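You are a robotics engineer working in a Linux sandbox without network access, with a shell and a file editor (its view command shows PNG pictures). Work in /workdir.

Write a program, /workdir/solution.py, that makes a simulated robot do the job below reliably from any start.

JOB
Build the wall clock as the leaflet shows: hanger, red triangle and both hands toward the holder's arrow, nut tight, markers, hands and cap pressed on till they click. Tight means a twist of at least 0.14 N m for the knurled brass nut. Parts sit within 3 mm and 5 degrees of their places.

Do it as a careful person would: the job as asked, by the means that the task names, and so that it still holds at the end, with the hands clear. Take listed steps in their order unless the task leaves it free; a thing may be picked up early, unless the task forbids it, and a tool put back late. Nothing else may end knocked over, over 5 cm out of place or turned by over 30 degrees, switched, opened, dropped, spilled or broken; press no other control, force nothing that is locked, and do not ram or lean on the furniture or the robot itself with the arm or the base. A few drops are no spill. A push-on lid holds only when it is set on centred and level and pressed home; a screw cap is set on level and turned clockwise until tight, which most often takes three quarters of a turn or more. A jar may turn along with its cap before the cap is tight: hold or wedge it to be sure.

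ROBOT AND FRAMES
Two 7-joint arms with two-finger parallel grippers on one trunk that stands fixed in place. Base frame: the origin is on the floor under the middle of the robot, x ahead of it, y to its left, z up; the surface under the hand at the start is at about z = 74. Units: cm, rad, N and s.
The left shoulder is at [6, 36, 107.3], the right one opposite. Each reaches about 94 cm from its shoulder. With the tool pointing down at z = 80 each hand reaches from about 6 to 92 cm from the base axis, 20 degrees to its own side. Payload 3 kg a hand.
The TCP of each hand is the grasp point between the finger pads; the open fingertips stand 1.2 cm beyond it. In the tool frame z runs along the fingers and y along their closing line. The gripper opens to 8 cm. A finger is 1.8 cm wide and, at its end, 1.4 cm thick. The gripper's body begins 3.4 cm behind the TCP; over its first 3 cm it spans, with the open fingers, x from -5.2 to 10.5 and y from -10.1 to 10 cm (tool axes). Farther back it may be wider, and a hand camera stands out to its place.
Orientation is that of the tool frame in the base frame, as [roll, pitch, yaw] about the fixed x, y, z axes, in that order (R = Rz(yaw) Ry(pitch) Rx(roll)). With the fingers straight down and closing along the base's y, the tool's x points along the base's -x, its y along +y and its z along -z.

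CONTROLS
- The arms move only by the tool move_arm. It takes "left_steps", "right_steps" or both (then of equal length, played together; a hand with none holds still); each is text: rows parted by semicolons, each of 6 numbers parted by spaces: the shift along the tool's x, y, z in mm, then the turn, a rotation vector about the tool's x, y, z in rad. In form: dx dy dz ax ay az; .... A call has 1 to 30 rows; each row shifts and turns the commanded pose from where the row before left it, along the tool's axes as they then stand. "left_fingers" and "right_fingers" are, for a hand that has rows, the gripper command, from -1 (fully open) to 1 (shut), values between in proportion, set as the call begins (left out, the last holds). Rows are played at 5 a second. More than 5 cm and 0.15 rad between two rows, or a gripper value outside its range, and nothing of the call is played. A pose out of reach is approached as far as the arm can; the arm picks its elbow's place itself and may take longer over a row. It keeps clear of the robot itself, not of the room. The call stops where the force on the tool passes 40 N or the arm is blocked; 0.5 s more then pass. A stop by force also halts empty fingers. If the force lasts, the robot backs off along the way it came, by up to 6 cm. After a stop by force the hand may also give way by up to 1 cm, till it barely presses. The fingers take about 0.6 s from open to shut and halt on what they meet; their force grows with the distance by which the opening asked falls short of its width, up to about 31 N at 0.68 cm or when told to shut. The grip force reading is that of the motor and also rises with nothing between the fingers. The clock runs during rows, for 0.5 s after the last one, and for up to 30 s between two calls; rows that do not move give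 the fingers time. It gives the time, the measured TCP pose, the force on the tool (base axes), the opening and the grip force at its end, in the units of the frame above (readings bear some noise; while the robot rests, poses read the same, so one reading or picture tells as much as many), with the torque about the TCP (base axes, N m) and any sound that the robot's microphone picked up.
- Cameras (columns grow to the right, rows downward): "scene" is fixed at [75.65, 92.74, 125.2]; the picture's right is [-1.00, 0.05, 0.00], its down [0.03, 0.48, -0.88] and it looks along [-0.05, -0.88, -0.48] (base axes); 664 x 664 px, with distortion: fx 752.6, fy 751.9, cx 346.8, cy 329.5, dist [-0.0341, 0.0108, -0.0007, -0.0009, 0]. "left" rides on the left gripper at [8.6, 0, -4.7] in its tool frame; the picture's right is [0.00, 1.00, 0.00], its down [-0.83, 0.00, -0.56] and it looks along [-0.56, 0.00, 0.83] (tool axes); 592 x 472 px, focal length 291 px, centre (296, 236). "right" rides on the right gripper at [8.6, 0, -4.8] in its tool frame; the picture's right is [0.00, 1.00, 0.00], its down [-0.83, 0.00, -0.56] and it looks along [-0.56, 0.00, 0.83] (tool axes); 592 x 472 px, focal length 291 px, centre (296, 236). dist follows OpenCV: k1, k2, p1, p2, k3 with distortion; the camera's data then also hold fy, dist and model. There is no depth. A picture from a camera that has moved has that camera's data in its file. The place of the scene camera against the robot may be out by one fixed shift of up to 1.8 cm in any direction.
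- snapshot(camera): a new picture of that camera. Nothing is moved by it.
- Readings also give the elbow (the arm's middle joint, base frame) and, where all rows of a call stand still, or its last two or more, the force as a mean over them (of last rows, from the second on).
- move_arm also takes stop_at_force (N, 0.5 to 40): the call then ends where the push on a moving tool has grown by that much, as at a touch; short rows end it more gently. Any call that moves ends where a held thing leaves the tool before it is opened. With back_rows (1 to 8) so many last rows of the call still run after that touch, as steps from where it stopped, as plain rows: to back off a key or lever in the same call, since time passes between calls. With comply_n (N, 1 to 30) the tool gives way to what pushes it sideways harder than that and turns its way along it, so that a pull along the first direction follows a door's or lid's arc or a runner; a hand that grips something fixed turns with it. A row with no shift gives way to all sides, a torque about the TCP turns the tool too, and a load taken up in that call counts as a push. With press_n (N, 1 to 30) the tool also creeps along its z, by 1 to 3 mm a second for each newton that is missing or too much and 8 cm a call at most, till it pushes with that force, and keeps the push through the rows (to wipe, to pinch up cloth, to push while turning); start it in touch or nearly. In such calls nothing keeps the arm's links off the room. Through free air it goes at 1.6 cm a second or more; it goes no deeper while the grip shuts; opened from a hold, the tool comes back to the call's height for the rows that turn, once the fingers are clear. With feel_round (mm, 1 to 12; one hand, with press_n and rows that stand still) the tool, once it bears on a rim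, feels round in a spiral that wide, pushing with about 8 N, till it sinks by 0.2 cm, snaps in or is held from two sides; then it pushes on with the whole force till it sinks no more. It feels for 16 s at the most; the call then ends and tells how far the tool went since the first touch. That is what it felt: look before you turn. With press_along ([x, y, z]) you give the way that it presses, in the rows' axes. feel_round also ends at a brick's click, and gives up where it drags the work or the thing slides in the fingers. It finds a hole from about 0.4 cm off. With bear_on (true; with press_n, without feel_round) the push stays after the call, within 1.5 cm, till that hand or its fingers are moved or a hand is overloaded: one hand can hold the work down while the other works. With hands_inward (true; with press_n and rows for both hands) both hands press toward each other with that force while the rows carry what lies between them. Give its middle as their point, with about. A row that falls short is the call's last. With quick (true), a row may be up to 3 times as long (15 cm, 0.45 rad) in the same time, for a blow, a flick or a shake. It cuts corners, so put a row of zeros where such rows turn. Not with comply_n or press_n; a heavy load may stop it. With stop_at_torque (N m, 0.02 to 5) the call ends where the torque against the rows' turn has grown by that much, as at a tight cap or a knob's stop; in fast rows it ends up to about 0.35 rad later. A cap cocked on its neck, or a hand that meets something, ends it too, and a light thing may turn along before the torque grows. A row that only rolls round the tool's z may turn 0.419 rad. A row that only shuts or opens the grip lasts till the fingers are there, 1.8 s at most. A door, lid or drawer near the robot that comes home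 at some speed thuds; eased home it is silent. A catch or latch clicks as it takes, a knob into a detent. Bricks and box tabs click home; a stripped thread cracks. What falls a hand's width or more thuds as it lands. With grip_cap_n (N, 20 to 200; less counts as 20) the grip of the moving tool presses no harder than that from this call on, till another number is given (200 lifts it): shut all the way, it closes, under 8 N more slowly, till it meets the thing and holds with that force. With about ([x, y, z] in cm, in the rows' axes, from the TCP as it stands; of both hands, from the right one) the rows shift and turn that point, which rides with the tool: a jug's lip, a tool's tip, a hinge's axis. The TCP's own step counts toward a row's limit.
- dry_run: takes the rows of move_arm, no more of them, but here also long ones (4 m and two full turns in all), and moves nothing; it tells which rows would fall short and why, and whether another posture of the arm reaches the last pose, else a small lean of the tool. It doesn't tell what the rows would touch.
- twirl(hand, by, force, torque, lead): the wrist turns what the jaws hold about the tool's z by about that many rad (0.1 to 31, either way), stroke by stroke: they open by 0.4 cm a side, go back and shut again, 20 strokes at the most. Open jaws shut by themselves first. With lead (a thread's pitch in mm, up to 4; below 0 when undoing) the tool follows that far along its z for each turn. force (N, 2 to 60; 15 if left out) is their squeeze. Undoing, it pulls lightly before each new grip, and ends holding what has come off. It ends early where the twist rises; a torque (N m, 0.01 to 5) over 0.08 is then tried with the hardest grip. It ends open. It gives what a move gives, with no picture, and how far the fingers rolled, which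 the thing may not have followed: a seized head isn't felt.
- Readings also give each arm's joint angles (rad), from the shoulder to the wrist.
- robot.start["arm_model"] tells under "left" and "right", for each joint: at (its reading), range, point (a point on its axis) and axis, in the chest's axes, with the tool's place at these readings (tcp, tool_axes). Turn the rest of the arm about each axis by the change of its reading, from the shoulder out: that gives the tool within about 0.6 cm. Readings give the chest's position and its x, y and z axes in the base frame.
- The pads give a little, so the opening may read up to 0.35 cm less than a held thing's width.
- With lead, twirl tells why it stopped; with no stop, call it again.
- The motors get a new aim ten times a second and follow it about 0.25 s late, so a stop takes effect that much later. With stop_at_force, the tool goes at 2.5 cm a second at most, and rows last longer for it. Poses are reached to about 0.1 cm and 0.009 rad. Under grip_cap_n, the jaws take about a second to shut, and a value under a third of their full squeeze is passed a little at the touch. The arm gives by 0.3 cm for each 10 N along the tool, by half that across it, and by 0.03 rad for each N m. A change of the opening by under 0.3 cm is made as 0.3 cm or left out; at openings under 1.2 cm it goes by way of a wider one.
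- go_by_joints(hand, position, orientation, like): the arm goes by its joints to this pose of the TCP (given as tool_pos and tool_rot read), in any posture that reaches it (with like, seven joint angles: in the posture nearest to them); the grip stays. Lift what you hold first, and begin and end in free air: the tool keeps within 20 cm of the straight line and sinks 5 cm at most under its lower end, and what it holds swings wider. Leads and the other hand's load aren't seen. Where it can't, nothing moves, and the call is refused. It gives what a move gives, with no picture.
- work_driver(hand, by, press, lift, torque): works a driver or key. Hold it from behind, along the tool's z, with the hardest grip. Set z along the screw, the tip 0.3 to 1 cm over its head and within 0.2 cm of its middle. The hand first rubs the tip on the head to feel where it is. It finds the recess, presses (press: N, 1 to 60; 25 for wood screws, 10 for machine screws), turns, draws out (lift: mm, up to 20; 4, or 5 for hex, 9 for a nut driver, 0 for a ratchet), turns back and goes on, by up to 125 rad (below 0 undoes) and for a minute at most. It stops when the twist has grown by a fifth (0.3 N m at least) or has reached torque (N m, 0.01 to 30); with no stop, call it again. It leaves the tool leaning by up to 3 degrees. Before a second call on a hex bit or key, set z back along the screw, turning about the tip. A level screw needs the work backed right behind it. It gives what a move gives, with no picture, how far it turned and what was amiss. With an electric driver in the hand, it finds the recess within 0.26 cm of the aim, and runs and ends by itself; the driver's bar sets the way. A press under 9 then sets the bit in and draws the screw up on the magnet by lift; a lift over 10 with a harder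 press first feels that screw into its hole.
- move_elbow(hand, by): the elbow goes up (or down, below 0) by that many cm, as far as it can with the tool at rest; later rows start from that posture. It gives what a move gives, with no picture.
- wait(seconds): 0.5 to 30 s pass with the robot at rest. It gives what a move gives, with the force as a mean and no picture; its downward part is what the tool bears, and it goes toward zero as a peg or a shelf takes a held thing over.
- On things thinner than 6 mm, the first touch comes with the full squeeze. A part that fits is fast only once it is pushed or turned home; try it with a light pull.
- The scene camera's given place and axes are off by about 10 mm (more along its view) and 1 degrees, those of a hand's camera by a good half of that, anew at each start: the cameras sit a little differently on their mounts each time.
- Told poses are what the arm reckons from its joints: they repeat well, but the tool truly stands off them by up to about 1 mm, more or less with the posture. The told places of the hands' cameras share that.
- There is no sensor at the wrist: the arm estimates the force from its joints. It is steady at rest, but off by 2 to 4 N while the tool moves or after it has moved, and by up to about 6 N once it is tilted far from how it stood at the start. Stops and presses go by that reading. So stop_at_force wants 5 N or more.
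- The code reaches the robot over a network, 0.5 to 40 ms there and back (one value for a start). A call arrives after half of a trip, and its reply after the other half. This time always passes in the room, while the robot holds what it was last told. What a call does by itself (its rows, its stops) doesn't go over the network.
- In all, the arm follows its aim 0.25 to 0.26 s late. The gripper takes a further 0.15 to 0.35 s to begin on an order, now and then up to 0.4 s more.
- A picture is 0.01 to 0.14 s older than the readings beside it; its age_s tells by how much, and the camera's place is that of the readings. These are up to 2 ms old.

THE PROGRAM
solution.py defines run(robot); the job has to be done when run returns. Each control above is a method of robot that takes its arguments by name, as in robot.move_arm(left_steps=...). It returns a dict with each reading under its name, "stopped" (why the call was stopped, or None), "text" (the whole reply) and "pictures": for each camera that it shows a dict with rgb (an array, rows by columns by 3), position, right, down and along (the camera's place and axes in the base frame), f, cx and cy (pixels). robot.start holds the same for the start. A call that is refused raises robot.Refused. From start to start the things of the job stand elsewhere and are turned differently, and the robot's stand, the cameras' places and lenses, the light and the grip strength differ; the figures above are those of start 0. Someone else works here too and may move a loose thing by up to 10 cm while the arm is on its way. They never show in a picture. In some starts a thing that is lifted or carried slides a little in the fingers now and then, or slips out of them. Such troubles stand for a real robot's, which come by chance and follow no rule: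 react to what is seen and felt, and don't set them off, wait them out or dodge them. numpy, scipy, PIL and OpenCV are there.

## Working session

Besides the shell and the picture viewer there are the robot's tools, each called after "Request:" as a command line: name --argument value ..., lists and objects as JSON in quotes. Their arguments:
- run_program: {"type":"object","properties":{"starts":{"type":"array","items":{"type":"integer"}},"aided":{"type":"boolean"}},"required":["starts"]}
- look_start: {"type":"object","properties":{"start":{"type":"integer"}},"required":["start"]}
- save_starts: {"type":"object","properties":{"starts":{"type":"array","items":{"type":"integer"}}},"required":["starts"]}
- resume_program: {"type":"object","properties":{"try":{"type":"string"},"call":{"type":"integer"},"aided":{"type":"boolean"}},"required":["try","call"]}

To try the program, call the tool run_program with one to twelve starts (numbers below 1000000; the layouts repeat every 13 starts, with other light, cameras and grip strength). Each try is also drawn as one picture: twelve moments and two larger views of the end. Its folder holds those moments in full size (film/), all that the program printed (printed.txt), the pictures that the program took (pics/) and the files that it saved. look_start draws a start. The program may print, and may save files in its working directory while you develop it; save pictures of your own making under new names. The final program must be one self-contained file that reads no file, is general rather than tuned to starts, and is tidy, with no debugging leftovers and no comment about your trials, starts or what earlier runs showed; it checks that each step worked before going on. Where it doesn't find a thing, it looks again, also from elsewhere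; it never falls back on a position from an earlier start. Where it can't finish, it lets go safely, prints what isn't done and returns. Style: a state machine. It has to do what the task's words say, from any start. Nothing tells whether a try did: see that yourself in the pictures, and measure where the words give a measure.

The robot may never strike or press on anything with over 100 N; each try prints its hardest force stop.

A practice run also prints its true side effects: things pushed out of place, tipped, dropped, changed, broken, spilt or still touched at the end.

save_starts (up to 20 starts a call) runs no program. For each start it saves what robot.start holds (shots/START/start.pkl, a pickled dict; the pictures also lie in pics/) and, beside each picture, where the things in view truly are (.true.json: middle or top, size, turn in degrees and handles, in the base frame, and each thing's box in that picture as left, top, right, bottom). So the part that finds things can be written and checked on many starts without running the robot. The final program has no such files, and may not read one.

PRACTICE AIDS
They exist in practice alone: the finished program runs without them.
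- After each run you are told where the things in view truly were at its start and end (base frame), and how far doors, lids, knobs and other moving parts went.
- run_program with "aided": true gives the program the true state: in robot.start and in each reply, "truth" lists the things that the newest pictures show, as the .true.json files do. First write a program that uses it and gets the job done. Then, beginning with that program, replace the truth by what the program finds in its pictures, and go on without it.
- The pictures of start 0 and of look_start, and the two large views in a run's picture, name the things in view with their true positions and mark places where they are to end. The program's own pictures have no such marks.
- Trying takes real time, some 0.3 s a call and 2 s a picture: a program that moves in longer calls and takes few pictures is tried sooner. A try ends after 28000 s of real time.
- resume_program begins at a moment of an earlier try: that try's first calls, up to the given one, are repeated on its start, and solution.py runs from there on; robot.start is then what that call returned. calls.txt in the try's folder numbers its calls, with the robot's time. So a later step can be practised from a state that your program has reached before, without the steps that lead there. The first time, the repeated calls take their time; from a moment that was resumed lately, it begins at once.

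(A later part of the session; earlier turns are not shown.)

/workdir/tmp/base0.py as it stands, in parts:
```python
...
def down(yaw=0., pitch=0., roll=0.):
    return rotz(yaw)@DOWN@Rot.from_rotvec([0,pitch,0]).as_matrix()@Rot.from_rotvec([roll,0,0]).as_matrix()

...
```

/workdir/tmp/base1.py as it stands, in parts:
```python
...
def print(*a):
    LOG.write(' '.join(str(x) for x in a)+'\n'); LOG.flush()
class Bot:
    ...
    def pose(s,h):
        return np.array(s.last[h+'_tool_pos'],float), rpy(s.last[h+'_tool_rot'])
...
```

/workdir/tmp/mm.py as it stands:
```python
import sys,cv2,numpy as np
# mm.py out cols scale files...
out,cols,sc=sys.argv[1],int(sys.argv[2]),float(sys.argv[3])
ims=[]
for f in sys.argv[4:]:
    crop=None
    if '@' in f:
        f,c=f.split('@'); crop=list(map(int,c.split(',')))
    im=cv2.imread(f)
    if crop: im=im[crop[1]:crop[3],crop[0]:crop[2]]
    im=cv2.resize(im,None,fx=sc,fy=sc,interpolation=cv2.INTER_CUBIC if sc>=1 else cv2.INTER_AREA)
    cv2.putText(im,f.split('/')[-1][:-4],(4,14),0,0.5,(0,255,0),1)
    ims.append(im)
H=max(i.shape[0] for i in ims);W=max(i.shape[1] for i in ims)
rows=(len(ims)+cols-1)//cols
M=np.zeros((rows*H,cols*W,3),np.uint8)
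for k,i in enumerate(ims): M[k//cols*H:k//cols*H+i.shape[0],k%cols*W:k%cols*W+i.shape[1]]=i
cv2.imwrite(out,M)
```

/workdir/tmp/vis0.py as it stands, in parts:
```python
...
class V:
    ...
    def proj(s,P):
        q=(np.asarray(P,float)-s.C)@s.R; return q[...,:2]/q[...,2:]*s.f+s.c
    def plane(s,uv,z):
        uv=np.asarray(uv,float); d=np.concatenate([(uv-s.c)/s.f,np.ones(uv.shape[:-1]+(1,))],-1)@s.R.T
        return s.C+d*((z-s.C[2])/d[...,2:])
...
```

View /workdir/tmp/a.png

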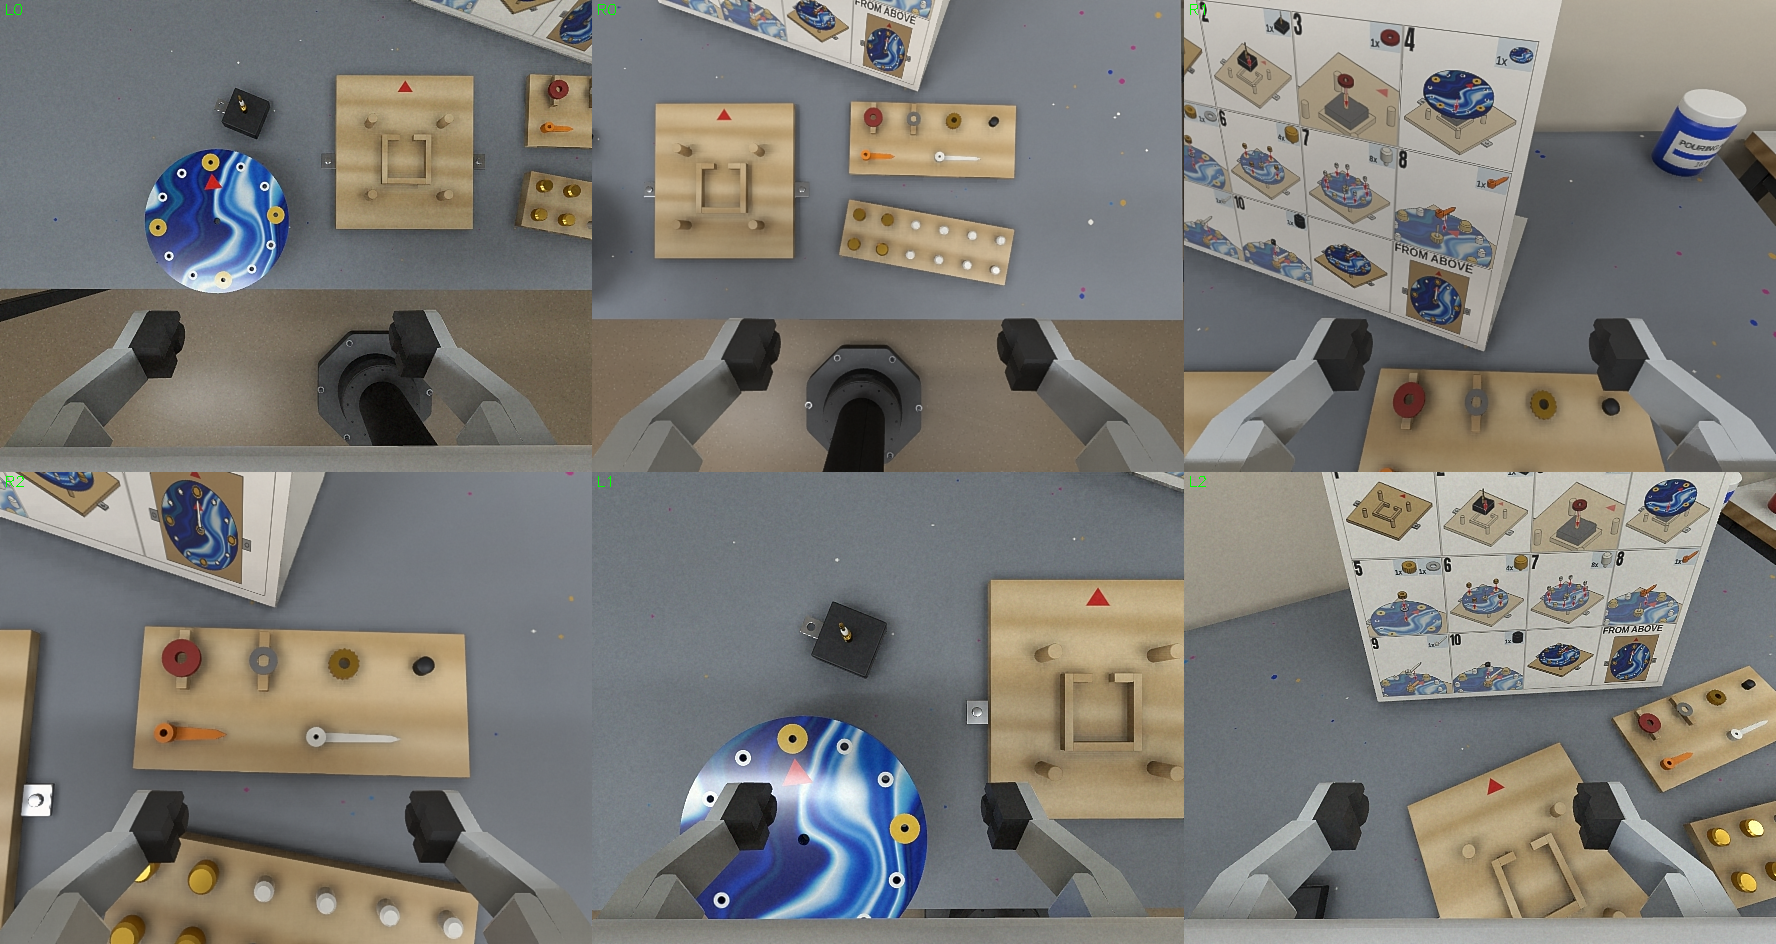

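```bash
cd /workdir; cat runs/019_start13/log.txt | cut -c1-200 | head -30; python tmp/mm.py tmp/a.png 4 .8 $(for s in $(seq 13 24); do echo runs/019_start$s/R0.png@0,0,592,340; done); python tmp/mm.py tmp/b.png 4 .8 $(for s in $(seq 13 24); do echo runs/019_start$s/L0.png@0,0,592,340; done)
```

```text
l go [ 57.56  32.   109.26] [0.  0.6 0. ] err [0.004 0.04  0.065] 0.0037 str 35.7 None F [-0.6, 3.7, 1.3] op 8.0 0.0 t 6.0 
     L0 clock movement [80.4, 40.3, 77.4] [5.6, 8.0, 6.7] -22.0
     L0 red rubber spacer [83.4, -7.6, 75.8] [2.8, 2.8, 0.4] -92.0
     L0 blue resin dial [63.3, 42.1, 80.5] [19.0, 19.0, 1.0] -84.0
     L0 steel washer [83.3, -13.6, 75.7] [2.1, 2.1, 0.2] -92.0
     L0 knurled brass nut [83.1, -19.6, 75.2] [2.2, 2.2, 0.8] -92.0
r go [ 61.56 -10.   109.26] [0.  0.6 0. ] err [-0.036  0.02  -0.025] 0.0037 str 45.8 None F [3.0, -3.9, 0.0] op 8.0 0.1 t 11.9 
     R0 clock movement [80.4, 40.3, 77.4] [5.6, 8.0, 6.7] -22.0
     R0 red rubber spacer [83.4, -7.6, 75.8] [2.8, 2.8, 0.4] -92.0
     R0 blue resin dial [63.3, 42.1, 80.5] [19.0, 19.0, 1.0] -84.0
     R0 steel washer [83.3, -13.6, 75.7] [2.1, 2.1, 0.2] -92.0
     R0 knurled brass nut [83.1, -19.6, 75.2] [2.2, 2.2, 0.8] -92.0
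r go [ 81.75 -14.    95.36] [0.   1.25 0.  ] err [-0.068 -0.03  -0.097] 0.0027 str 57.4 None F [4.6, -2.4, -1.1] op 8.0 0.0 t 14.2 
     R1 clock movement [80.4, 40.3, 77.4] [5.6, 8.0, 6.7] -22.0
     R1 red rubber spacer [83.4, -7.6, 75.8] [2.8, 2.8, 0.4] -92.0
     R1 blue resin dial [63.3, 42.1, 80.5] [19.0, 19.0, 1.0] -84.0
     R1 steel washer [83.3, -13.6, 75.7] [2.1, 2.1, 0.2] -92.0
     R1 knurled brass nut [83.1, -19.6, 75.2] [2.2, 2.2, 0.8] -92.0
r go [ 74.45 -16.    86.86] [0.  0.7 0. ] err [-0.01  -0.02  -0.025] 0.0049 str 52.6 None F [4.0, -1.0, 0.7] op 8.0 0.2 t 16.2 
     R2 clock movement [80.4, 40.3, 77.4] [5.6, 8.0, 6.7] -22.0
     R2 red rubber spacer [83.4, -7.6, 75.8] [2.8, 2.8, 0.4] -92.0
     R2 blue resin dial [63.3, 42.1, 80.5] [19.0, 19.0, 1.0] -84.0
     R2 steel washer [83.3, -13.6, 75.7] [2.1, 2.1, 0.2] -92.0
     R2 knurled brass nut [83.1, -19.6, 75.2] [2.2, 2.2, 0.8] -92.0
r go [ 61.56 -25.   109.26] [0.  0.6 0. ] err [-0.066 -0.11  -0.085] 0.0026 str 40.5 None F [2.6, -1.4, -0.5] op 8.0 0.0 t 18.6 
     R3 clock movement [80.4, 40.3, 77.4] [5.6, 8.0, 6.7] -22.0
     R3 red rubber spacer [83.4, -7.6, 75.8] [2.8, 2.8, 0.4] -92.0
     R3 blue resin dial [63.3, 42.1, 80.5] [19.0, 19.0, 1.0] -84.0
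     R3 steel washer [83.3, -13.6, 75.7] [2.1, 2.1, 0.2] -92.0
     R3 knurled brass nut [83.1, -19.6, 75.2] [2.2, 2.2, 0.8] -92.0
```

View /workdir/tmp/a.png

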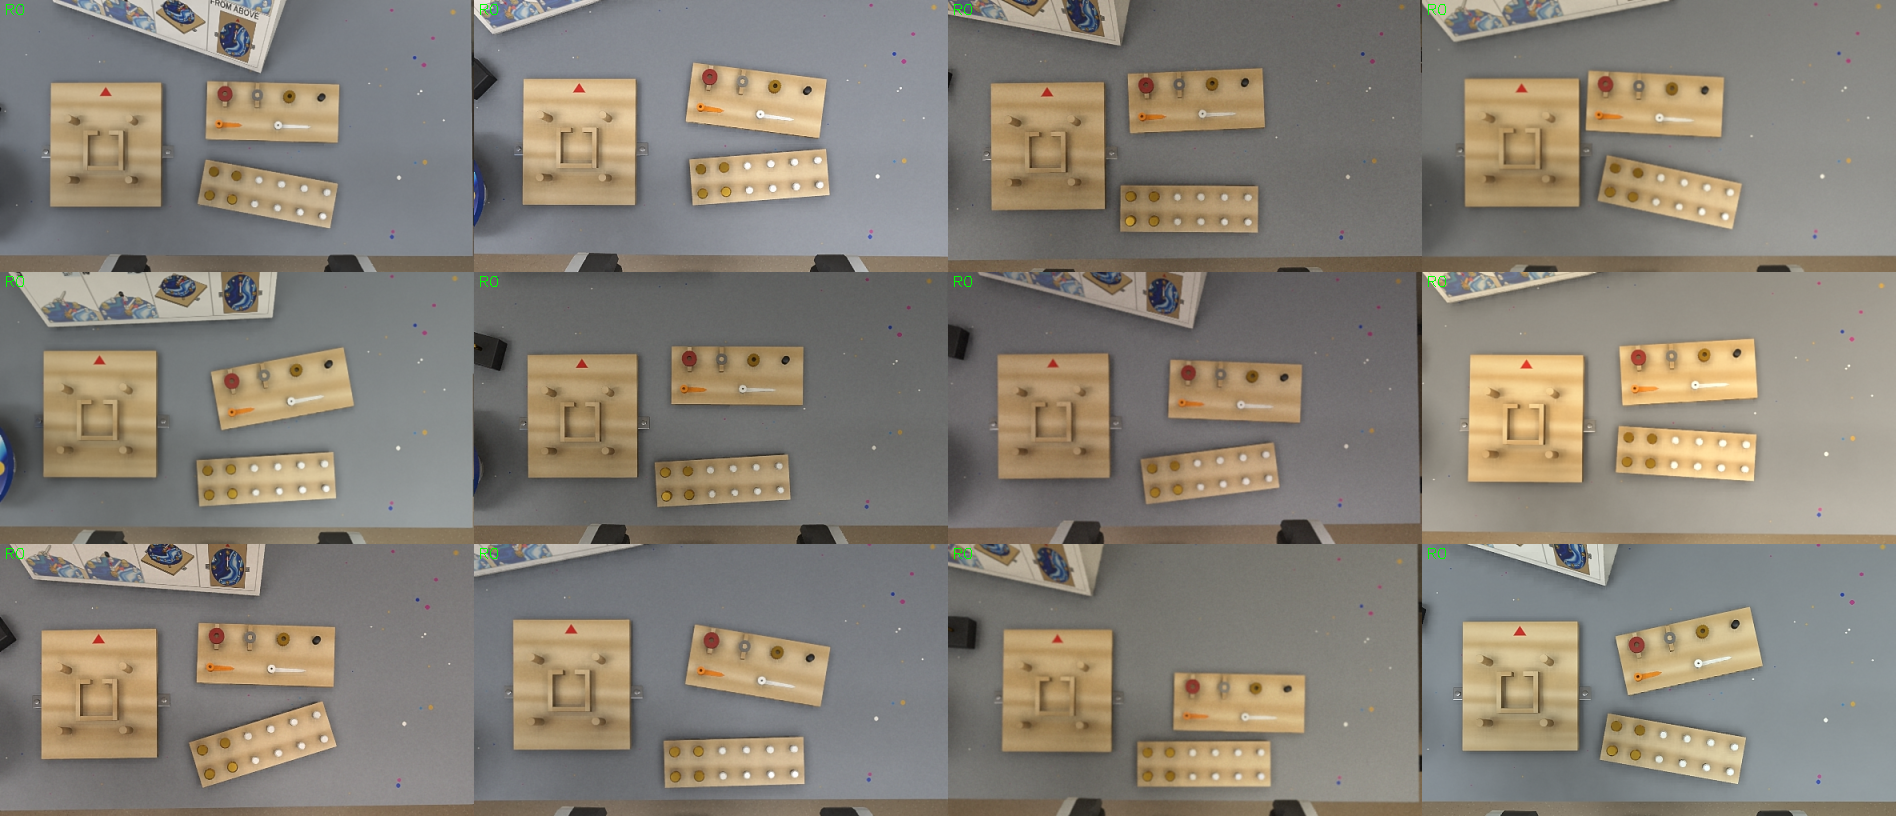

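View /workdir/tmp/b.png

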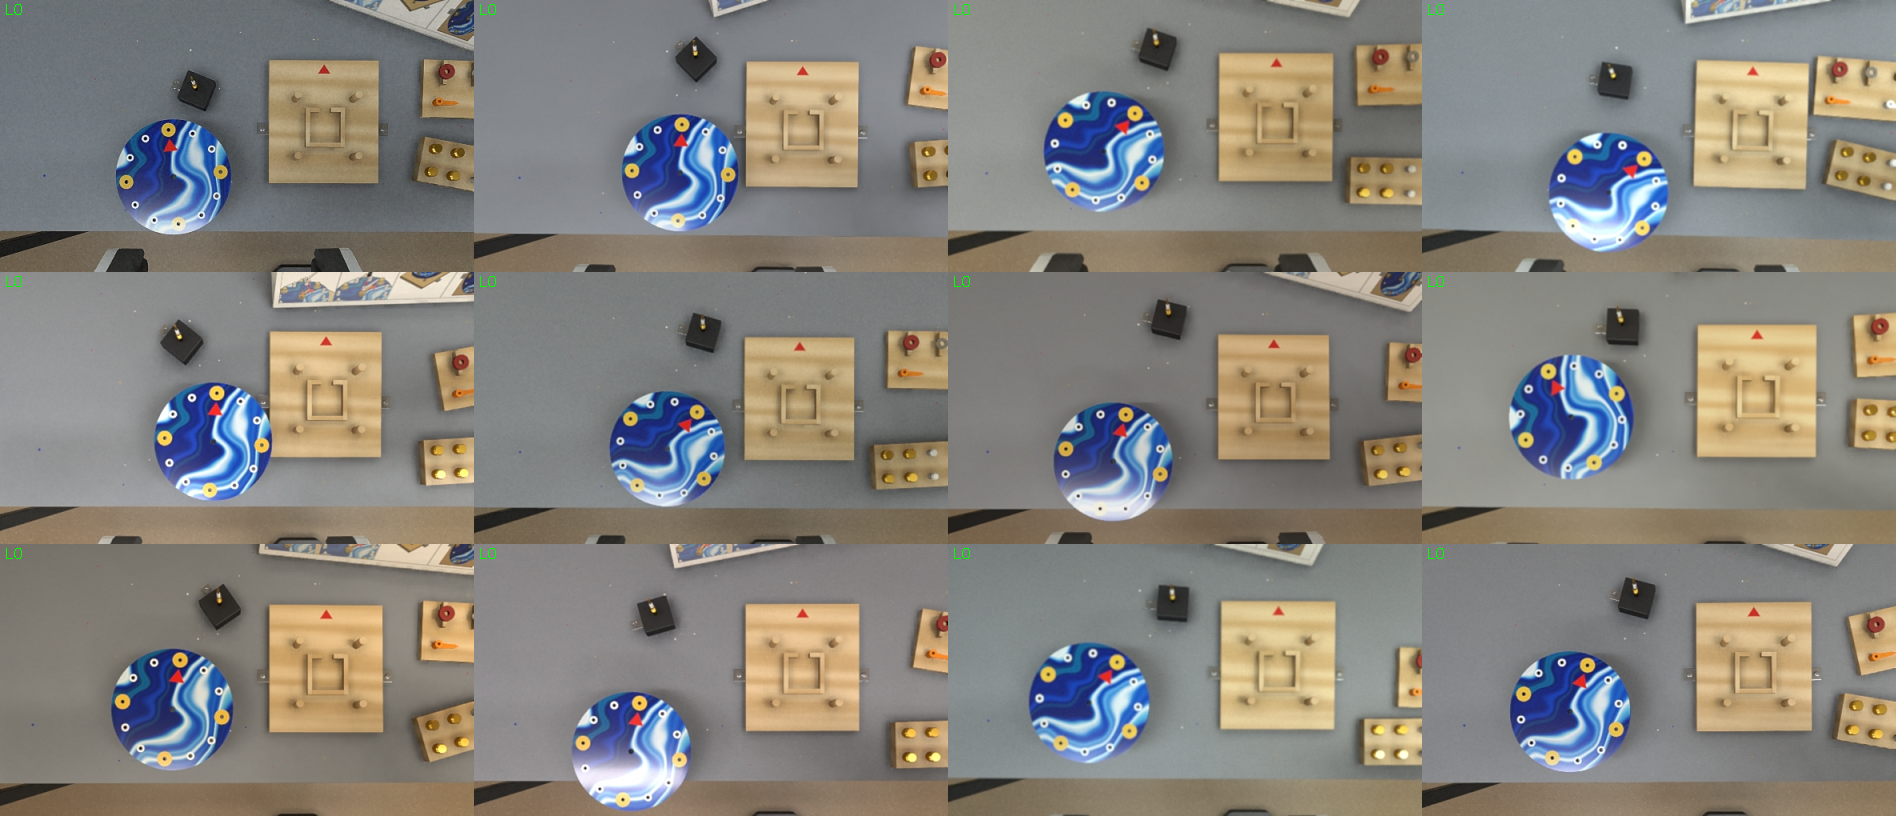

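```bash
cd /workdir; mkdir -p src; cat > tmp/col.py <<'E'
from vis0 import *
import collections
S=collections.defaultdict(list)
for s in range(13,25):
    for nm in ('R0','R2','L0','L1'):
        v=V(f'runs/019_start{s}/{nm}.pkl')
        if nm[1]=='0': tab=np.median(v.rgb[:280].reshape(-1,3),0); print(s,nm,tab,end=' ')
        hsv=cv2.cvtColor((v.rgb/tab).astype('f'),cv2.COLOR_RGB2HSV)
        hsv[...,0]=(hsv[...,0]+60)%360-60
        T={t['name']:t for t in v.d['truth']}
        # register on the spacer / movement by colour
        def px(P):
            uv=np.round(v.proj(P)).astype(int).reshape(-1,2); ok=(uv[:,0]>0)&(uv[:,0]<592)&(uv[:,1]>0)&(uv[:,1]<300); uv=uv[ok]; return hsv[uv[:,1],uv[:,0]]
        th=np.linspace(0,6.28,24); ring=lambda c,r:np.array(c)+r*np.c_[np.cos(th),np.sin(th),0*th]
        if nm=='R2':
            sp=np.array(T['red rubber spacer']['centre'])+[0,0,.2]; uv=v.proj(sp).astype(int)
            m=(np.abs(hsv[...,0])<15)&(hsv[...,1]>.4); k=np.zeros_like(m); k[max(0,uv[1]-40):uv[1]+40,max(0,uv[0]-40):uv[0]+40]=1; yy,xx=np.nonzero(m&k)
            v.C+=sp-v.plane([xx.mean(),yy.mean()],sp[2])
            ya=np.radians(T['red rubber spacer']['yaw']); u=np.array([np.cos(ya),np.sin(ya),0]); w=np.array([-u[1],u[0],0]); c=sp+9*u-2.75*w; c[2]=0
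            at=lambda a,b,z:c+a*u+b*w+[0,0,z]
            for n,P in dict(red=ring(sp,.9),steel=ring(at(-3,2.75,75.76),.75),brass=ring(at(3,2.75,75.6),.72),black=ring(at(9,2.75,75.7),.25),orange=ring(at(-10,-2.75,75.6),.48),white=ring(at(1,-2.75,75.6),.45),wood=np.vstack([ring(at(a,-.3,74.8),.8) for a in (-6,0,6,10)])).items(): S[n].append(np.median(px(P),0))
        if nm=='L1':
            q=px(ring(np.array(T['clock movement']['centre'])*[1,1,0]+[0,0,76]-1.2*np.array([np.cos(a:=np.radians(T['clock movement']['yaw']+90)),np.sin(a),0]),1.8)); S['mov'].append(np.median(q,0))
            q=px(ring([74.27,15,74.85],7.5)); S['holder'].append(np.median(q,0))
        if nm=='R0':
            for n,m in dict(gold=(hsv[...,1]>.68)&(np.abs(hsv[...,0]-42)<10)).items(): S[n].append(np.r_[np.median(hsv[180:300][m[180:300]],0)])
    print()
for n,a in S.items(): a=np.array(a); print(n,a.min(0),np.median(a,0),a.max(0))
E
cd /workdir; python tmp/col.py
```

```text
13 R0 [124. 128. 130.] 13 L0 [108. 114. 117.] 
14 R0 [141. 144. 146.] 14 L0 [130. 133. 136.] 
15 R0 [111. 109. 102.] 15 L0 [137. 138. 127.] 
16 R0 [138. 135. 121.] 16 L0 [137. 145. 147.] 
17 R0 [131. 132. 124.] 17 L0 [146. 146. 141.] 
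18 R0 [105. 106. 101.] 18 L0 [123. 127. 124.] 
19 R0 [111. 106. 101.] 19 L0 [122. 120. 116.] 
20 R0 [161. 154. 135.] 20 L0 [140. 141. 133.] 
21 R0 [129. 125. 118.] 21 L0 [128. 123. 113.] 
22 R0 [121. 123. 123.] 22 L0 [138. 135. 134.] 
23 R0 [127. 123. 112.] 23 L0 [132. 138. 136.] 
24 R0 [136. 143. 140.] 24 L0 [129. 130. 129.] 
gold [39.166  0.73   0.906] [39.765  0.759  1.117] [41.332  0.772  1.243]
red [2.534 0.626 0.811] [3.441 0.65  1.022] [4.164 0.67  1.21 ]
steel [-17.519   0.016   0.688] [21.955  0.069  0.831] [33.501  0.284  1.01 ]
brass [35.13   0.306  0.761] [38.645  0.756  1.006] [40.593  0.804  1.583]
black [nan nan nan] [nan nan nan] [nan nan nan]
orange [nan nan nan] [nan nan nan] [nan nan nan]
white [nan nan nan] [nan nan nan] [nan nan nan]
wood [nan nan nan] [nan nan nan] [nan nan nan]
mov [-15.425   0.029   0.328] [19.064  0.047  0.379] [40.758  0.071  0.426]
holder [34.123  0.355  1.253] [35.14   0.379  1.551] [36.434  0.399  1.593]
numpy/_core/fromnumeric.py:3860: RuntimeWarning: Mean of empty slice.
  return _methods._mean(a, axis=axis, dtype=dtype,
numpy/_core/_methods.py:136: RuntimeWarning: invalid value encountered in divide
  ret = um.true_divide(
```

```bash
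cd /workdir; cat > src/p1_geometry.py <<'E'
"""Builds the wall clock kit with two arms, in the order of the leaflet.

The program is a state machine (class Job).  Every part is found in the hand cameras' pictures
by colour, measured by its edges, looked at again in the fingers and checked on its seat.

Units are cm, rad and N.  A thing's pose is [x, y, z, tilt about x, tilt about y, yaw].  A
hand's pose is [x, y, z, azimuth, lean, roll]: its camera stands out toward the azimuth, and
its fingers lean that way from straight down.
"""
from dataclasses import dataclass, field

import cv2
import numpy as np
from scipy.ndimage import gaussian_filter1d
from scipy.optimize import least_squares
from scipy.spatial.transform import Rotation

# ----------------------------------------------------------------------------------- geometry

UP = np.array([0.0, 0.0, 1.0])
TURN = 2 * np.pi


def rotation(*vector):
    return Rotation.from_rotvec(vector).as_matrix()


def heading(angle):
    return np.array([np.cos(angle), np.sin(angle), 0.0])


def bearing(vector):
    return np.arctan2(vector[1], vector[0])


def wrap(angle, period=TURN):
    return (angle + period / 2) % period - period / 2


def gap(a, b):
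    """Distance between two places as seen from above."""
    return float(np.hypot(a[0] - b[0], a[1] - b[1]))


def level(place, yaw=0.0):
    """Pose of a thing that stands level."""
    return np.array([place[0], place[1], place[2], 0.0, 0.0, yaw])


def thing_axes(pose):
    return rotation(pose[3], pose[4], 0) @ rotation(0, 0, pose[5])


def thing_pose(place, axes):
    hinge = np.cross(UP, axes[:, 2])
    size = np.linalg.norm(hinge)
    tilt = hinge * np.arctan2(size, axes[2, 2]) / size if size > 1e-9 else np.zeros(3)
    return np.r_[place, tilt[:2], bearing(rotation(*-tilt) @ axes[:, 0])]


def tilt_of(pose):
    return float(np.hypot(pose[3], pose[4]))


def on(pose, points):
    """Base frame places of points given in a thing's own frame."""
    return np.asarray(points, float) @ thing_axes(pose).T + pose[:3]


def hand_axes(azimuth, lean=0.0, roll=0.0):
    return (rotation(0, 0, azimuth) @ np.diag([1.0, -1.0, -1.0])
            @ rotation(0, lean, 0) @ rotation(roll, 0, 0))


def hand_pose(place, azimuth, lean=0.0, point=(0, 0, 0), roll=0.0):
    """The pose that brings a point of the tool frame to a place."""
    return np.r_[np.asarray(place[:3]) - hand_axes(azimuth, lean, roll) @ point, azimuth, lean, roll]


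def moved(pose, shift=(0, 0, 0), up=0.0):
    return np.r_[pose[:3] + shift + up * UP, pose[3:]]


E
cat > src/p2_shapes.py <<'E'
# ------------------------------------------------------------------------- outlines of things

WHOLE, NEAR, FAR = 0, 1, -1


class Shape:
    """The edges of a thing in its own frame, of which a camera sees those that face it.

    Rings lie level, walls are the sides of upright cylinders, and straight edges run
    counter-clockwise round a level polygon.  NEAR and FAR keep only that side of them.
    """

    def __init__(self, tint=None):
        self.tint = tint
        self.points = np.zeros((0, 3))
        self.tangents = np.zeros((0, 3))
        self.sides = np.zeros(0)
        self.walls = []

    def _add(self, points, tangents, side):
        self.points = np.vstack([self.points, points])
        self.tangents = np.vstack([self.tangents, tangents])
        self.sides = np.r_[self.sides, np.full(len(points), side)]
        return self

    def ring(self, radius, z, side=WHOLE, centre=(0, 0), count=32):
        angle = np.arange(count) * TURN / count
        cos, sin, zero = np.cos(angle), np.sin(angle), np.zeros(count)
        points = np.c_[centre[0] + radius * cos, centre[1] + radius * sin, zero + z]
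        return self._add(points, np.c_[-sin, cos, zero], side)

    def line(self, start, end, z, side=WHOLE, count=12):
        start, end = np.r_[start, z], np.r_[end, z]
        share = 0.05 + 0.9 * (np.arange(count)[:, None] + 0.5) / count
        along = (end - start) / np.linalg.norm(end - start)
        return self._add(start + share * (end - start), np.tile(along, (count, 1)), side)

    def polygon(self, corners, z, side=WHOLE, count=12):
        for start, end in zip(corners, corners[1:] + corners[:1]):
            self.line(start, end, z, side, count)
        return self

    def wall(self, radius, low, high, count=6):
        self.walls.append((radius, low + (high - low) * (np.arange(count) + 0.5) / count))
        return self

    def tube(self, radius, height, bore):
        self.ring(radius, height).ring(bore, height, count=20)
        if height > 0.3:
            self.ring(radius, 0, NEAR).wall(radius, 0, height, round(6 * height))
        return self

    def outline(self, eye):
        """Points and tangents of the edges that an eye sees, all in the thing's frame."""
        sight = eye - self.points
        facing = (np.cross(self.tangents, UP) * sight).sum(1) / np.linalg.norm(sight, axis=1)
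        seen = (self.sides == WHOLE) | (facing * self.sides > 0.02)
        points, tangents = [self.points[seen]], [self.tangents[seen]]
        away = np.hypot(eye[0], eye[1])
        for radius, heights in self.walls:
            if away > radius + 0.15 * abs(eye[2]):
                for sign in (1, -1):
                    edge = radius * heading(bearing(eye) + sign * np.arccos(radius / away))
                    points.append(edge + heights[:, None] * UP)
                    tangents.append(np.tile(UP, (len(heights), 1)))
        return np.vstack(points), np.vstack(tangents)


def rectangle(length, width):
    x, y = length / 2, width / 2
    return [(x, -y), (x, y), (-x, y), (-x, -y)]


def disc(radius, centre=(0, 0)):
    return [np.add(centre, radius * heading(a)[:2]) for a in np.arange(24) * TURN / 24]


E
for r in 016 017 018; do echo == $r; cut -c1-330 runs/${r}_start0/log.txt | grep -v truth | cut -c1-260 | sed -e 's/err \[[^]]*\] [0-9.]*//' | head -48; done | head -90
```

```text
== 016
r go [ 50 -45 100] [-0.3  0.   0. ]  str 38.5 None F [0.7, 1.0, -0.9] op 3.96 0.0 t 521.8 
l go [64.56 -4.88 86.  ] [2.97 0.   0.  ]  str 62.6 None F [0.7, 1.4, 0.2] op 3.18 0.1 t 524.9 
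l go [64.56 -4.88 76.85] [2.97 0.   0.  ]  str 63.4 None F [0.4, 1.9, 1.0] op 3.18 0.1 t 526.8 
l go [64.56 -4.88 76.85] [2.97 0.   0.  ]  str 63.4 None F [0.5, 1.9, 1.1] op 1.77 31.0 t 529.0 
l go [64.56 -4.88 80.  ] [2.97 0.   0.  ]  str 63.0 None F [0.0, 0.8, 0.5] op 1.77 31.0 t 530.3 
l go [64.56 -4.88 86.  ] [2.97 0.   0.  ]  str 62.6 None F [0.8, 1.5, 1.3] op 1.77 31.2 t 531.4 
l go [70.29 22.32 86.  ] [2.97 0.   0.  ]  str 56.9 None F [1.1, -0.7, 1.8] op 1.77 31.2 t 533.3 
l go [70.29 22.32 80.9 ] [2.97 0.   0.  ]  str 57.2 None F [0.9, 1.1, 0.6] op 1.77 31.7 t 534.8 
l go [70.29 22.32 79.2 ] [2.97 0.   0.  ]  str 57.4 stopped in row 12 (left hand): the force on the tool changed by as much as was asked; the commanded pose now lies on the row's line, as far along as the tool got F [1.3, 1.4, 
l go [70.31 22.29 80.28] [2.97 0.   0.  ]  str 57.3 None F [-3.8, 2.6, 19.3] op 1.77 30.7 t 540.2 
l go [70.36 22.3  79.56] [ 2.97 -0.    0.  ]  str 57.4 stopped in row 1 (left hand): the force on the tool passed its limit at 40 N (the readings are from after the stop); the commanded pose is now the measured one F [2.3, 1.8, 1.1] 
l go [70.29 22.32 86.  ] [ 2.97 -0.    0.  ]  str 56.9 None F [1.4, 0.9, 2.4] op 2.58 0.1 t 543.5 stops so far: 1, the hardest at 40 N
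l go [68.89 -5.64 86.  ] [2.97 0.   0.  ]  str 66.6 None F [1.5, 0.8, 0.6] op 3.09 0.1 t 545.5 stops so far: 1, the hardest at 40 N
l go [68.89 -5.64 76.85] [2.97 0.   0.  ]  str 67.3 None F [2.4, 1.6, 1.9] op 3.09 0.0 t 547.4 stops so far: 1, the hardest at 40 N
l go [68.89 -5.64 76.85] [2.97 0.   0.  ]  str 67.3 None F [2.3, 1.5, 1.8] op 1.77 30.9 t 549.6 stops so far: 1, the hardest at 40 N
l go [68.89 -5.64 80.  ] [2.97 0.   0.  ]  str 67.0 None F [0.5, 0.3, 1.4] op 1.77 31.5 t 550.9 stops so far: 1, the hardest at 40 N
l go [68.89 -5.64 86.  ] [2.97 0.   0.  ]  str 66.6 None F [2.0, -0.1, 0.6] op 1.77 30.8 t 551.8 stops so far: 1, the hardest at 40 N
l go [65.68 12.29 86.  ] [2.97 0.   0.  ]  str 55.4 None F [1.3, 0.8, 0.6] op 1.77 30.7 t 553.3 stops so far: 1, the hardest at 40 N
l go [65.68 12.29 80.9 ] [2.97 0.   0.  ]  str 55.7 None F [3.0, 1.7, -0.1] op 1.77 31.0 t 554.9 stops so far: 1, the hardest at 40 N
l go [65.68 12.29 80.9 ] [2.97 0.   0.  ]  str 55.7 None F [-5.3, 0.9, 11.3] op 1.77 30.8 t 572.6 the left tool went since the first touch: [0.1, -0.04, -0.2] | stops so far: 1, the hardest at 40 N
l go [65.78 12.17 79.56] [ 2.97 -0.    0.  ]  str 55.9 stopped in row 1 (left hand): the force on the tool passed its limit at 40 N (the readings are from after the stop); the commanded pose is now the measured one F [0.0, -0.3, 4.8]
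l go [65.68 12.29 86.  ] [ 2.96 -0.01  0.  ]  str 55.3 None F [0.6, 1.4, 0.9] op 2.58 0.0 t 576.1 stops so far: 2, the hardest at 40 N
l go [ 63.1  -13.15  86.  ] [2.97 0.   0.  ]  str 66.5 None F [0.6, 0.5, 0.9] op 2.58 0.0 t 577.9 stops so far: 2, the hardest at 40 N
l go [ 63.1  -13.15  76.85] [2.97 0.   0.  ]  str 67.2 None F [2.0, 0.4, 1.1] op 2.58 0.1 t 579.8 stops so far: 2, the hardest at 40 N
l go [ 63.1  -13.15  76.85] [2.97 0.   0.  ]  str 67.2 None F [2.3, -0.1, 2.2] op 1.17 31.1 t 581.9 stops so far: 2, the hardest at 40 N
l go [ 63.1  -13.15  80.  ] [2.97 0.   0.  ]  str 66.9 None F [1.5, 0.6, 1.6] op 1.17 30.4 t 583.2 stops so far: 2, the hardest at 40 N
l go [ 63.1  -13.15  86.  ] [2.97 0.   0.  ]  str 66.5 None F [1.6, 0.7, -0.4] op 1.17 31.1 t 584.2 stops so far: 2, the hardest at 40 N
l go [67.15 19.98 86.  ] [2.97 0.   0.  ]  str 54.4 None F [1.5, 0.7, 1.3] op 1.17 31.2 t 586.5 stops so far: 2, the hardest at 40 N
l go [67.15 19.98 80.9 ] [2.97 0.   0.  ]  str 54.7 None F [0.9, 0.5, 0.9] op 1.17 30.9 t 588.0 stops so far: 2, the hardest at 40 N
l go [67.15 19.98 80.9 ] [2.97 0.   0.  ]  str 54.7 stopped in row 3 (left hand): it sank and bears again, or is held from two sides; the commanded pose is now the measured one F [0.9, 0.1, 1.2] op 1.17 30.5 t 593.0 the left to
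l go [66.89 19.98 79.56] [ 2.97 -0.    0.  ]  str 54.6 None F [0.9, 0.8, 0.8] op 2.46 0.0 t 595.0 stops so far: 2, the hardest at 40 N
l go [67.15 19.98 86.  ] [ 2.97 -0.    0.  ]  str 54.4 None F [1.5, 1.2, 0.5] op 2.46 0.1 t 596.3 stops so far: 2, the hardest at 40 N
l go [ 67.43 -13.91  86.  ] [2.97 0.   0.  ]  str 70.4 None F [0.4, 1.3, 0.5] op 2.46 0.1 t 598.4 stops so far: 2, the hardest at 40 N
l go [ 67.43 -13.91  76.85] [2.97 0.   0.  ]  str 71.0 None F [1.4, -0.4, 1.7] op 2.46 0.0 t 600.3 stops so far: 2, the hardest at 40 N
l go [ 67.43 -13.91  76.85] [2.97 0.   0.  ]  str 71.0 None F [1.3, -0.3, 1.7] op 1.17 31.1 t 602.5 stops so far: 2, the hardest at 40 N
l go [ 67.43 -13.91  80.  ] [2.97 0.   0.  ]  str 70.7 None F [0.4, 0.9, -0.1] op 1.17 30.7 t 603.8 stops so far: 2, the hardest at 40 N
l go [ 67.43 -13.91  86.  ] [2.97 0.   0.  ]  str 70.4 None F [1.4, 1.7, 0.8] op 1.17 31.4 t 604.7 stops so far: 2, the hardest at 40 N
l go [65.61 16.31 86.  ] [2.97 0.   0.  ]  str 54.0 None F [1.8, 0.7, 0.7] op 1.17 31.6 t 606.8 stops so far: 2, the hardest at 40 N
l go [65.61 16.31 80.9 ] [2.97 0.   0.  ]  str 54.3 None F [1.3, 1.3, 1.8] op 1.17 31.1 t 608.3 stops so far: 2, the hardest at 40 N
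l go [65.61 16.31 80.9 ] [2.97 0.   0.  ]  str 54.3 stopped in row 3 (left hand): it sank and bears again, or is held from two sides; the commanded pose is now the measured one F [0.5, 2.1, 3.5] op 1.17 31.0 t 618.3 the left to
l go [65.28 16.41 79.56] [ 2.97 -0.    0.  ]  str 54.1 None F [1.3, 2.0, 1.7] op 2.46 0.0 t 620.3 stops so far: 2, the hardest at 40 N
l go [65.61 16.31 86.  ] [ 2.97 -0.    0.  ]  str 53.9 None F [1.8, -0.2, 0.6] op 2.46 0.0 t 621.6 stops so far: 2, the hardest at 40 N
== 017
l go [70.25 22.3  86.  ] [2.97 0.   0.  ]  str 56.9 None F [1.0, 0.3, 1.5] op 0.0 24.1 t 624.0 stops so far: 2, the hardest at 40 N
l go [70.25 22.3  81.1 ] [2.97 0.   0.  ]  str 57.2 None F [2.0, 0.6, 2.4] op 0.0 24.0 t 625.5 stops so far: 2, the hardest at 40 N
l go [70.25 22.3  80.8 ] [2.97 0.   0.  ]  str 57.2 None F [1.9, 0.4, 2.7] op 0.0 24.4 t 626.6 stops so far: 2, the hardest at 40 N
l go [70.25 22.3  80.68] [2.97 0.   0.  ]  str 57.2 None F [2.1, 0.2, 4.8] op 0.0 24.2 t 627.8 stops so far: 2, the hardest at 40 N
l go [70.25 22.3  80.56] [2.97 0.   0.  ]  str 57.2 None F [1.0, 0.5, 7.2] op 0.0 24.1 t 628.9 stops so far: 2, the hardest at 40 N
l go [70.25 22.3  80.44] [2.97 0.   0.  ]  str 57.2 None F [0.0, 0.8, 9.2] op 0.0 24.3 t 630.0 stops so far: 2, the hardest at 40 N
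l go [70.25 22.3  80.32] [ 2.97 -0.    0.  ]  str 57.2 None F [-1.1, 2.7, 16.4] op 0.0 24.3 t 631.2 stops so far: 2, the hardest at 40 N
l go [70.25 22.3  80.2 ] [ 2.97 -0.01  0.  ]  str 57.1 None F [-3.8, 4.2, 24.5] op 0.0 24.4 t 632.3 heard: snap | stops so far: 2, the hardest at 40 N
l go [70.25 22.3  86.  ] [ 2.97 -0.01  0.  ]  str 56.8 None F [2.2, -0.6, 2.0] op 0.0 23.8 t 633.4 stops so far: 2, the hardest at 40 N
l go [65.3 16.4 86. ] [2.97 0.   0.  ]  str 53.7 None F [1.8, 1.5, 1.0] op 0.0 24.0 t 634.4 stops so far: 2, the hardest at 40 N
l go [65.3 16.4 81.1] [2.97 0.   0.  ]  str 53.9 None F [1.7, 0.2, 1.6] op 0.0 24.4 t 635.9 stops so far: 2, the hardest at 40 N
l go [65.3 16.4 80.8] [2.97 0.   0.  ]  str 54.0 None F [1.6, 0.0, 1.8] op 0.0 24.1 t 637.0 stops so far: 2, the hardest at 40 N
l go [65.3  16.4  80.68] [2.97 0.   0.  ]  str 54.0 None F [2.0, 0.0, 1.4] op 0.0 24.1 t 638.2 stops so far: 2, the hardest at 40 N
l go [65.3  16.4  80.56] [2.97 0.   0.  ]  str 54.0 None F [1.9, 0.0, 3.6] op 0.0 24.3 t 639.3 stops so far: 2, the hardest at 40 N
l go [65.3  16.4  80.44] [2.97 0.   0.  ]  str 54.0 None F [1.3, 0.4, 6.0] op 0.0 24.3 t 640.4 stops so far: 2, the hardest at 40 N
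l go [65.3  16.4  80.32] [ 2.97 -0.    0.  ]  str 54.0 None F [0.8, -0.2, 12.7] op 0.0 23.7 t 641.5 stops so far: 2, the hardest at 40 N
l go [65.3 16.4 80.2] [ 2.97 -0.01  0.  ]  str 53.9 None F [-1.9, 0.7, 21.0] op 0.0 24.7 t 642.7 heard: snap | stops so far: 2, the hardest at 40 N
l go [65.3 16.4 86. ] [ 2.97 -0.01  0.  ]  str 53.5 None F [2.0, 0.4, 0.5] op 0.0 24.0 t 643.8 stops so far: 2, the hardest at 40 N
l go [63.83 -9.01 86.  ] [2.97 0.   0.  ]  str 64.5 None F [1.8, 1.1, 1.9] op 3.09 0.1 t 645.6 stops so far: 2, the hardest at 40 N
l go [63.83 -9.01 76.95] [2.97 0.   0.  ]  str 65.2 None F [2.4, 1.4, 1.3] op 3.09 0.1 t 647.5 stops so far: 2, the hardest at 40 N
l go [63.83 -9.01 76.95] [2.97 0.   0.  ]  str 65.2 None F [2.4, 1.4, 1.4] op 1.74 30.8 t 649.6 stops so far: 2, the hardest at 40 N
l go [63.83 -9.01 86.  ] [2.97 0.   0.  ]  str 64.5 None F [1.3, 0.9, 0.7] op 1.74 31.1 t 650.9 stops so far: 2, the hardest at 40 N
l go [75.71  7.68 86.  ] [2.97 0.   0.  ]  str 66.4 None F [1.9, 0.6, 0.9] op 1.74 31.2 t 652.6 stops so far: 2, the hardest at 40 N
l go [75.71  7.68 80.9 ] [2.97 0.   0.  ]  str 66.7 None F [0.6, 0.5, 1.1] op 1.74 30.8 t 654.1 stops so far: 2, the hardest at 40 N
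l go [75.71  7.68 80.75] [2.97 0.   0.  ]  str 66.7 None F [0.7, 0.8, 1.8] op 1.74 31.6 t 655.2 stops so far: 2, the hardest at 40 N
l go [75.71  7.68 80.63] [2.97 0.   0.  ]  str 66.7 None F [1.0, 0.8, 1.1] op 1.74 30.4 t 656.4 stops so far: 2, the hardest at 40 N
l go [75.71  7.68 80.51] [2.97 0.   0.  ]  str 66.7 None F [1.3, 0.5, 1.5] op 1.74 30.7 t 657.5 stops so far: 2, the hardest at 40 N
l go [75.71  7.68 80.39] [2.97 0.   0.  ]  str 66.7 None F [1.1, 0.2, 3.5] op 1.74 30.5 t 658.7 stops so far: 2, the hardest at 40 N
l go [75.71  7.68 80.27] [2.97 0.   0.  ]  str 66.7 None F [0.6, 0.3, 5.2] op 1.74 31.2 t 659.8 stops so far: 2, the hardest at 40 N
l go [75.71  7.68 80.15] [ 2.96 -0.    0.  ]  str 66.7 None F [-0.7, 0.6, 13.0] op 1.74 30.7 t 661.0 stops so far: 2, the hardest at 40 N
l go [75.71  7.68 80.03] [ 2.96 -0.01  0.  ]  str 66.6 None F [-2.7, 0.6, 20.0] op 1.74 30.3 t 662.1 stops so far: 2, the hardest at 40 N
l go [75.71  7.68 79.91] [ 2.96 -0.01  0.  ]  str 66.7 None F [-2.5, -0.3, 27.1] op 1.74 30.9 t 663.2 stops so far: 2, the hardest at 40 N
l go [75.71  7.68 79.79] [ 2.96 -0.01  0.  ]  str 66.6 None F [-1.0, -2.8, 37.1] op 1.74 31.5 t 664.4 stops so far: 2, the hardest at 40 N
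l go [75.71  7.68 79.67] [ 2.96 -0.02  0.  ]  str 66.4 stopped in row 2 (left hand): the force on the tool passed its limit at 46 N (the readings are from after the stop); the commanded pose is now the measured one F [1.6, 1.4,
l go [75.71  7.68 79.55] [ 2.96 -0.02  0.  ]  str 66.4 None F [1.1, 1.9, 20.5] op 1.74 30.8 t 666.3 stops so far: 3, the hardest at 46 N
l go [75.95  7.61 80.5 ] [ 2.96 -0.04  0.  ]  str 66.3 None F [0.7, 0.0, 5.3] op 3.12 0.0 t 669.1 stops so far: 3, the hardest at 46 N
l go [75.71  7.68 83.  ] [ 2.96 -0.03  0.  ]  str 66.0 None F [1.4, -0.3, 2.0] op 3.15 0.0 t 670.0 stops so far: 3, the hardest at 46 N
l go [75.71  7.68 81.5 ] [ 2.96 -0.03  0.  ]  str 66.1 None F [0.4, 0.0, 4.4] op 0.0 21.4 t 671.4 stops so far: 3, the hardest at 46 N
l go [75.71  7.68 81.2 ] [ 2.96 -0.03  0.  ]  str 66.2 None F [-0.4, 0.7, 8.9] op 0.0 21.9 t 672.5 stops so far: 3, the hardest at 46 N
l go [75.71  7.68 81.08] [ 2.96 -0.03  0.  ]  str 66.2 None F [-0.6, 0.2, 10.2] op 0.0 21.7 t 673.6 stops so far: 3, the hardest at 46 N
l go [75.71  7.68 80.96] [ 2.96 -0.03  0.  ]  str 66.2 None F [-2.2, 1.4, 17.5] op 0.0 21.6 t 674.8 stops so far: 3, the hardest at 46 N
l go [75.71  7.68 80.84] [ 2.96 -0.03  0.  ]  str 66.1 None F [-3.4, 1.2, 24.9] op 0.0 21.7 t 675.9 stops so far: 3, the hardest at 46 N
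l go [75.71  7.68 80.72] [ 2.96 -0.04  0.  ]  str 66.0 None F [3.6, 0.9, 22.7] op 0.0 21.3 t 677.1 heard: snap | stops so far: 3, the hardest at 46 N
l go [75.71  7.68 88.  ] [ 2.96 -0.04  0.  ]  str 65.7 None F [0.6, 0.9, 2.1] op 0.0 21.6 t 678.6 stops so far: 3, the hardest at 46 N
== 018
l go [ 60  42 100] [3.14 0.   0.  ]  str 47.5 None F [0.7, 0.4, 1.9] op 0.0 22.1 t 681.9 stops so far: 3, the hardest at 46 N
```

```bash
cd /workdir; ls runs/018_start0/*.png runs/016_start0/*.png runs/008_start0/*.png runs/010_start0/*.png runs/011_start0/*.png| sed 's/.*\///' | tr '\n' ' '; python tmp/mm.py tmp/a.png 3 1 runs/018_start0/{hour0,hour4,minute0,minute4,cap0,cap4}.png
```

```text
d0.png d1.png d2.png d3.png d4.png film.png l0.png l1.png l2.png l3.png m0.png m1.png m2.png m3.png m4.png m5.png p0.png p1.png p2.png p3.png p4.png p5.png p6.png p7.png r0.png r1.png r2.png r3.png s0.png s1.png s2.png s3.png s4.png s5.png s6.png d0.png d1.png d3.png e0.png e1.png e2.png film.png l1.png l3.png l5.png r1.png r3.png r4.png r5.png r774.png r785.png r793.png r802.png r810.png y0.png y1.png z774.png z785.png z793.png z802.png z810.png film.png n0.png n1.png n2.png n3.png n4.png nut0.png nut1.png nut2.png nut3.png nut4.png nut5.png nut6.png nut7.png washer0.png washer1.png washer2.png washer3.png washer4.png washer5.png washer6.png washer7.png film.png k0_0.png k0_1.png k0_2.png k0_3.png k0_4.png k1_0.png k1_1.png k1_2.png k1_3.png k1_4.png k2_0.png k2_1.png k2_2.png k2_3.png k2_4.png k3_0.png k3_1.png k3_2.png k3_3.png k3_4.png cap0.png cap1.png cap2.png cap3.png cap4.png cap5.png cap6.png cap7.png film.png hour0.png hour1.png hour2.png hour3.png hour4.png hour5.png hour6.png hour7.png minute0.png minute1.png minute2.png minute3.png minute4.png minute5.png minute6.png minute7.png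 
```

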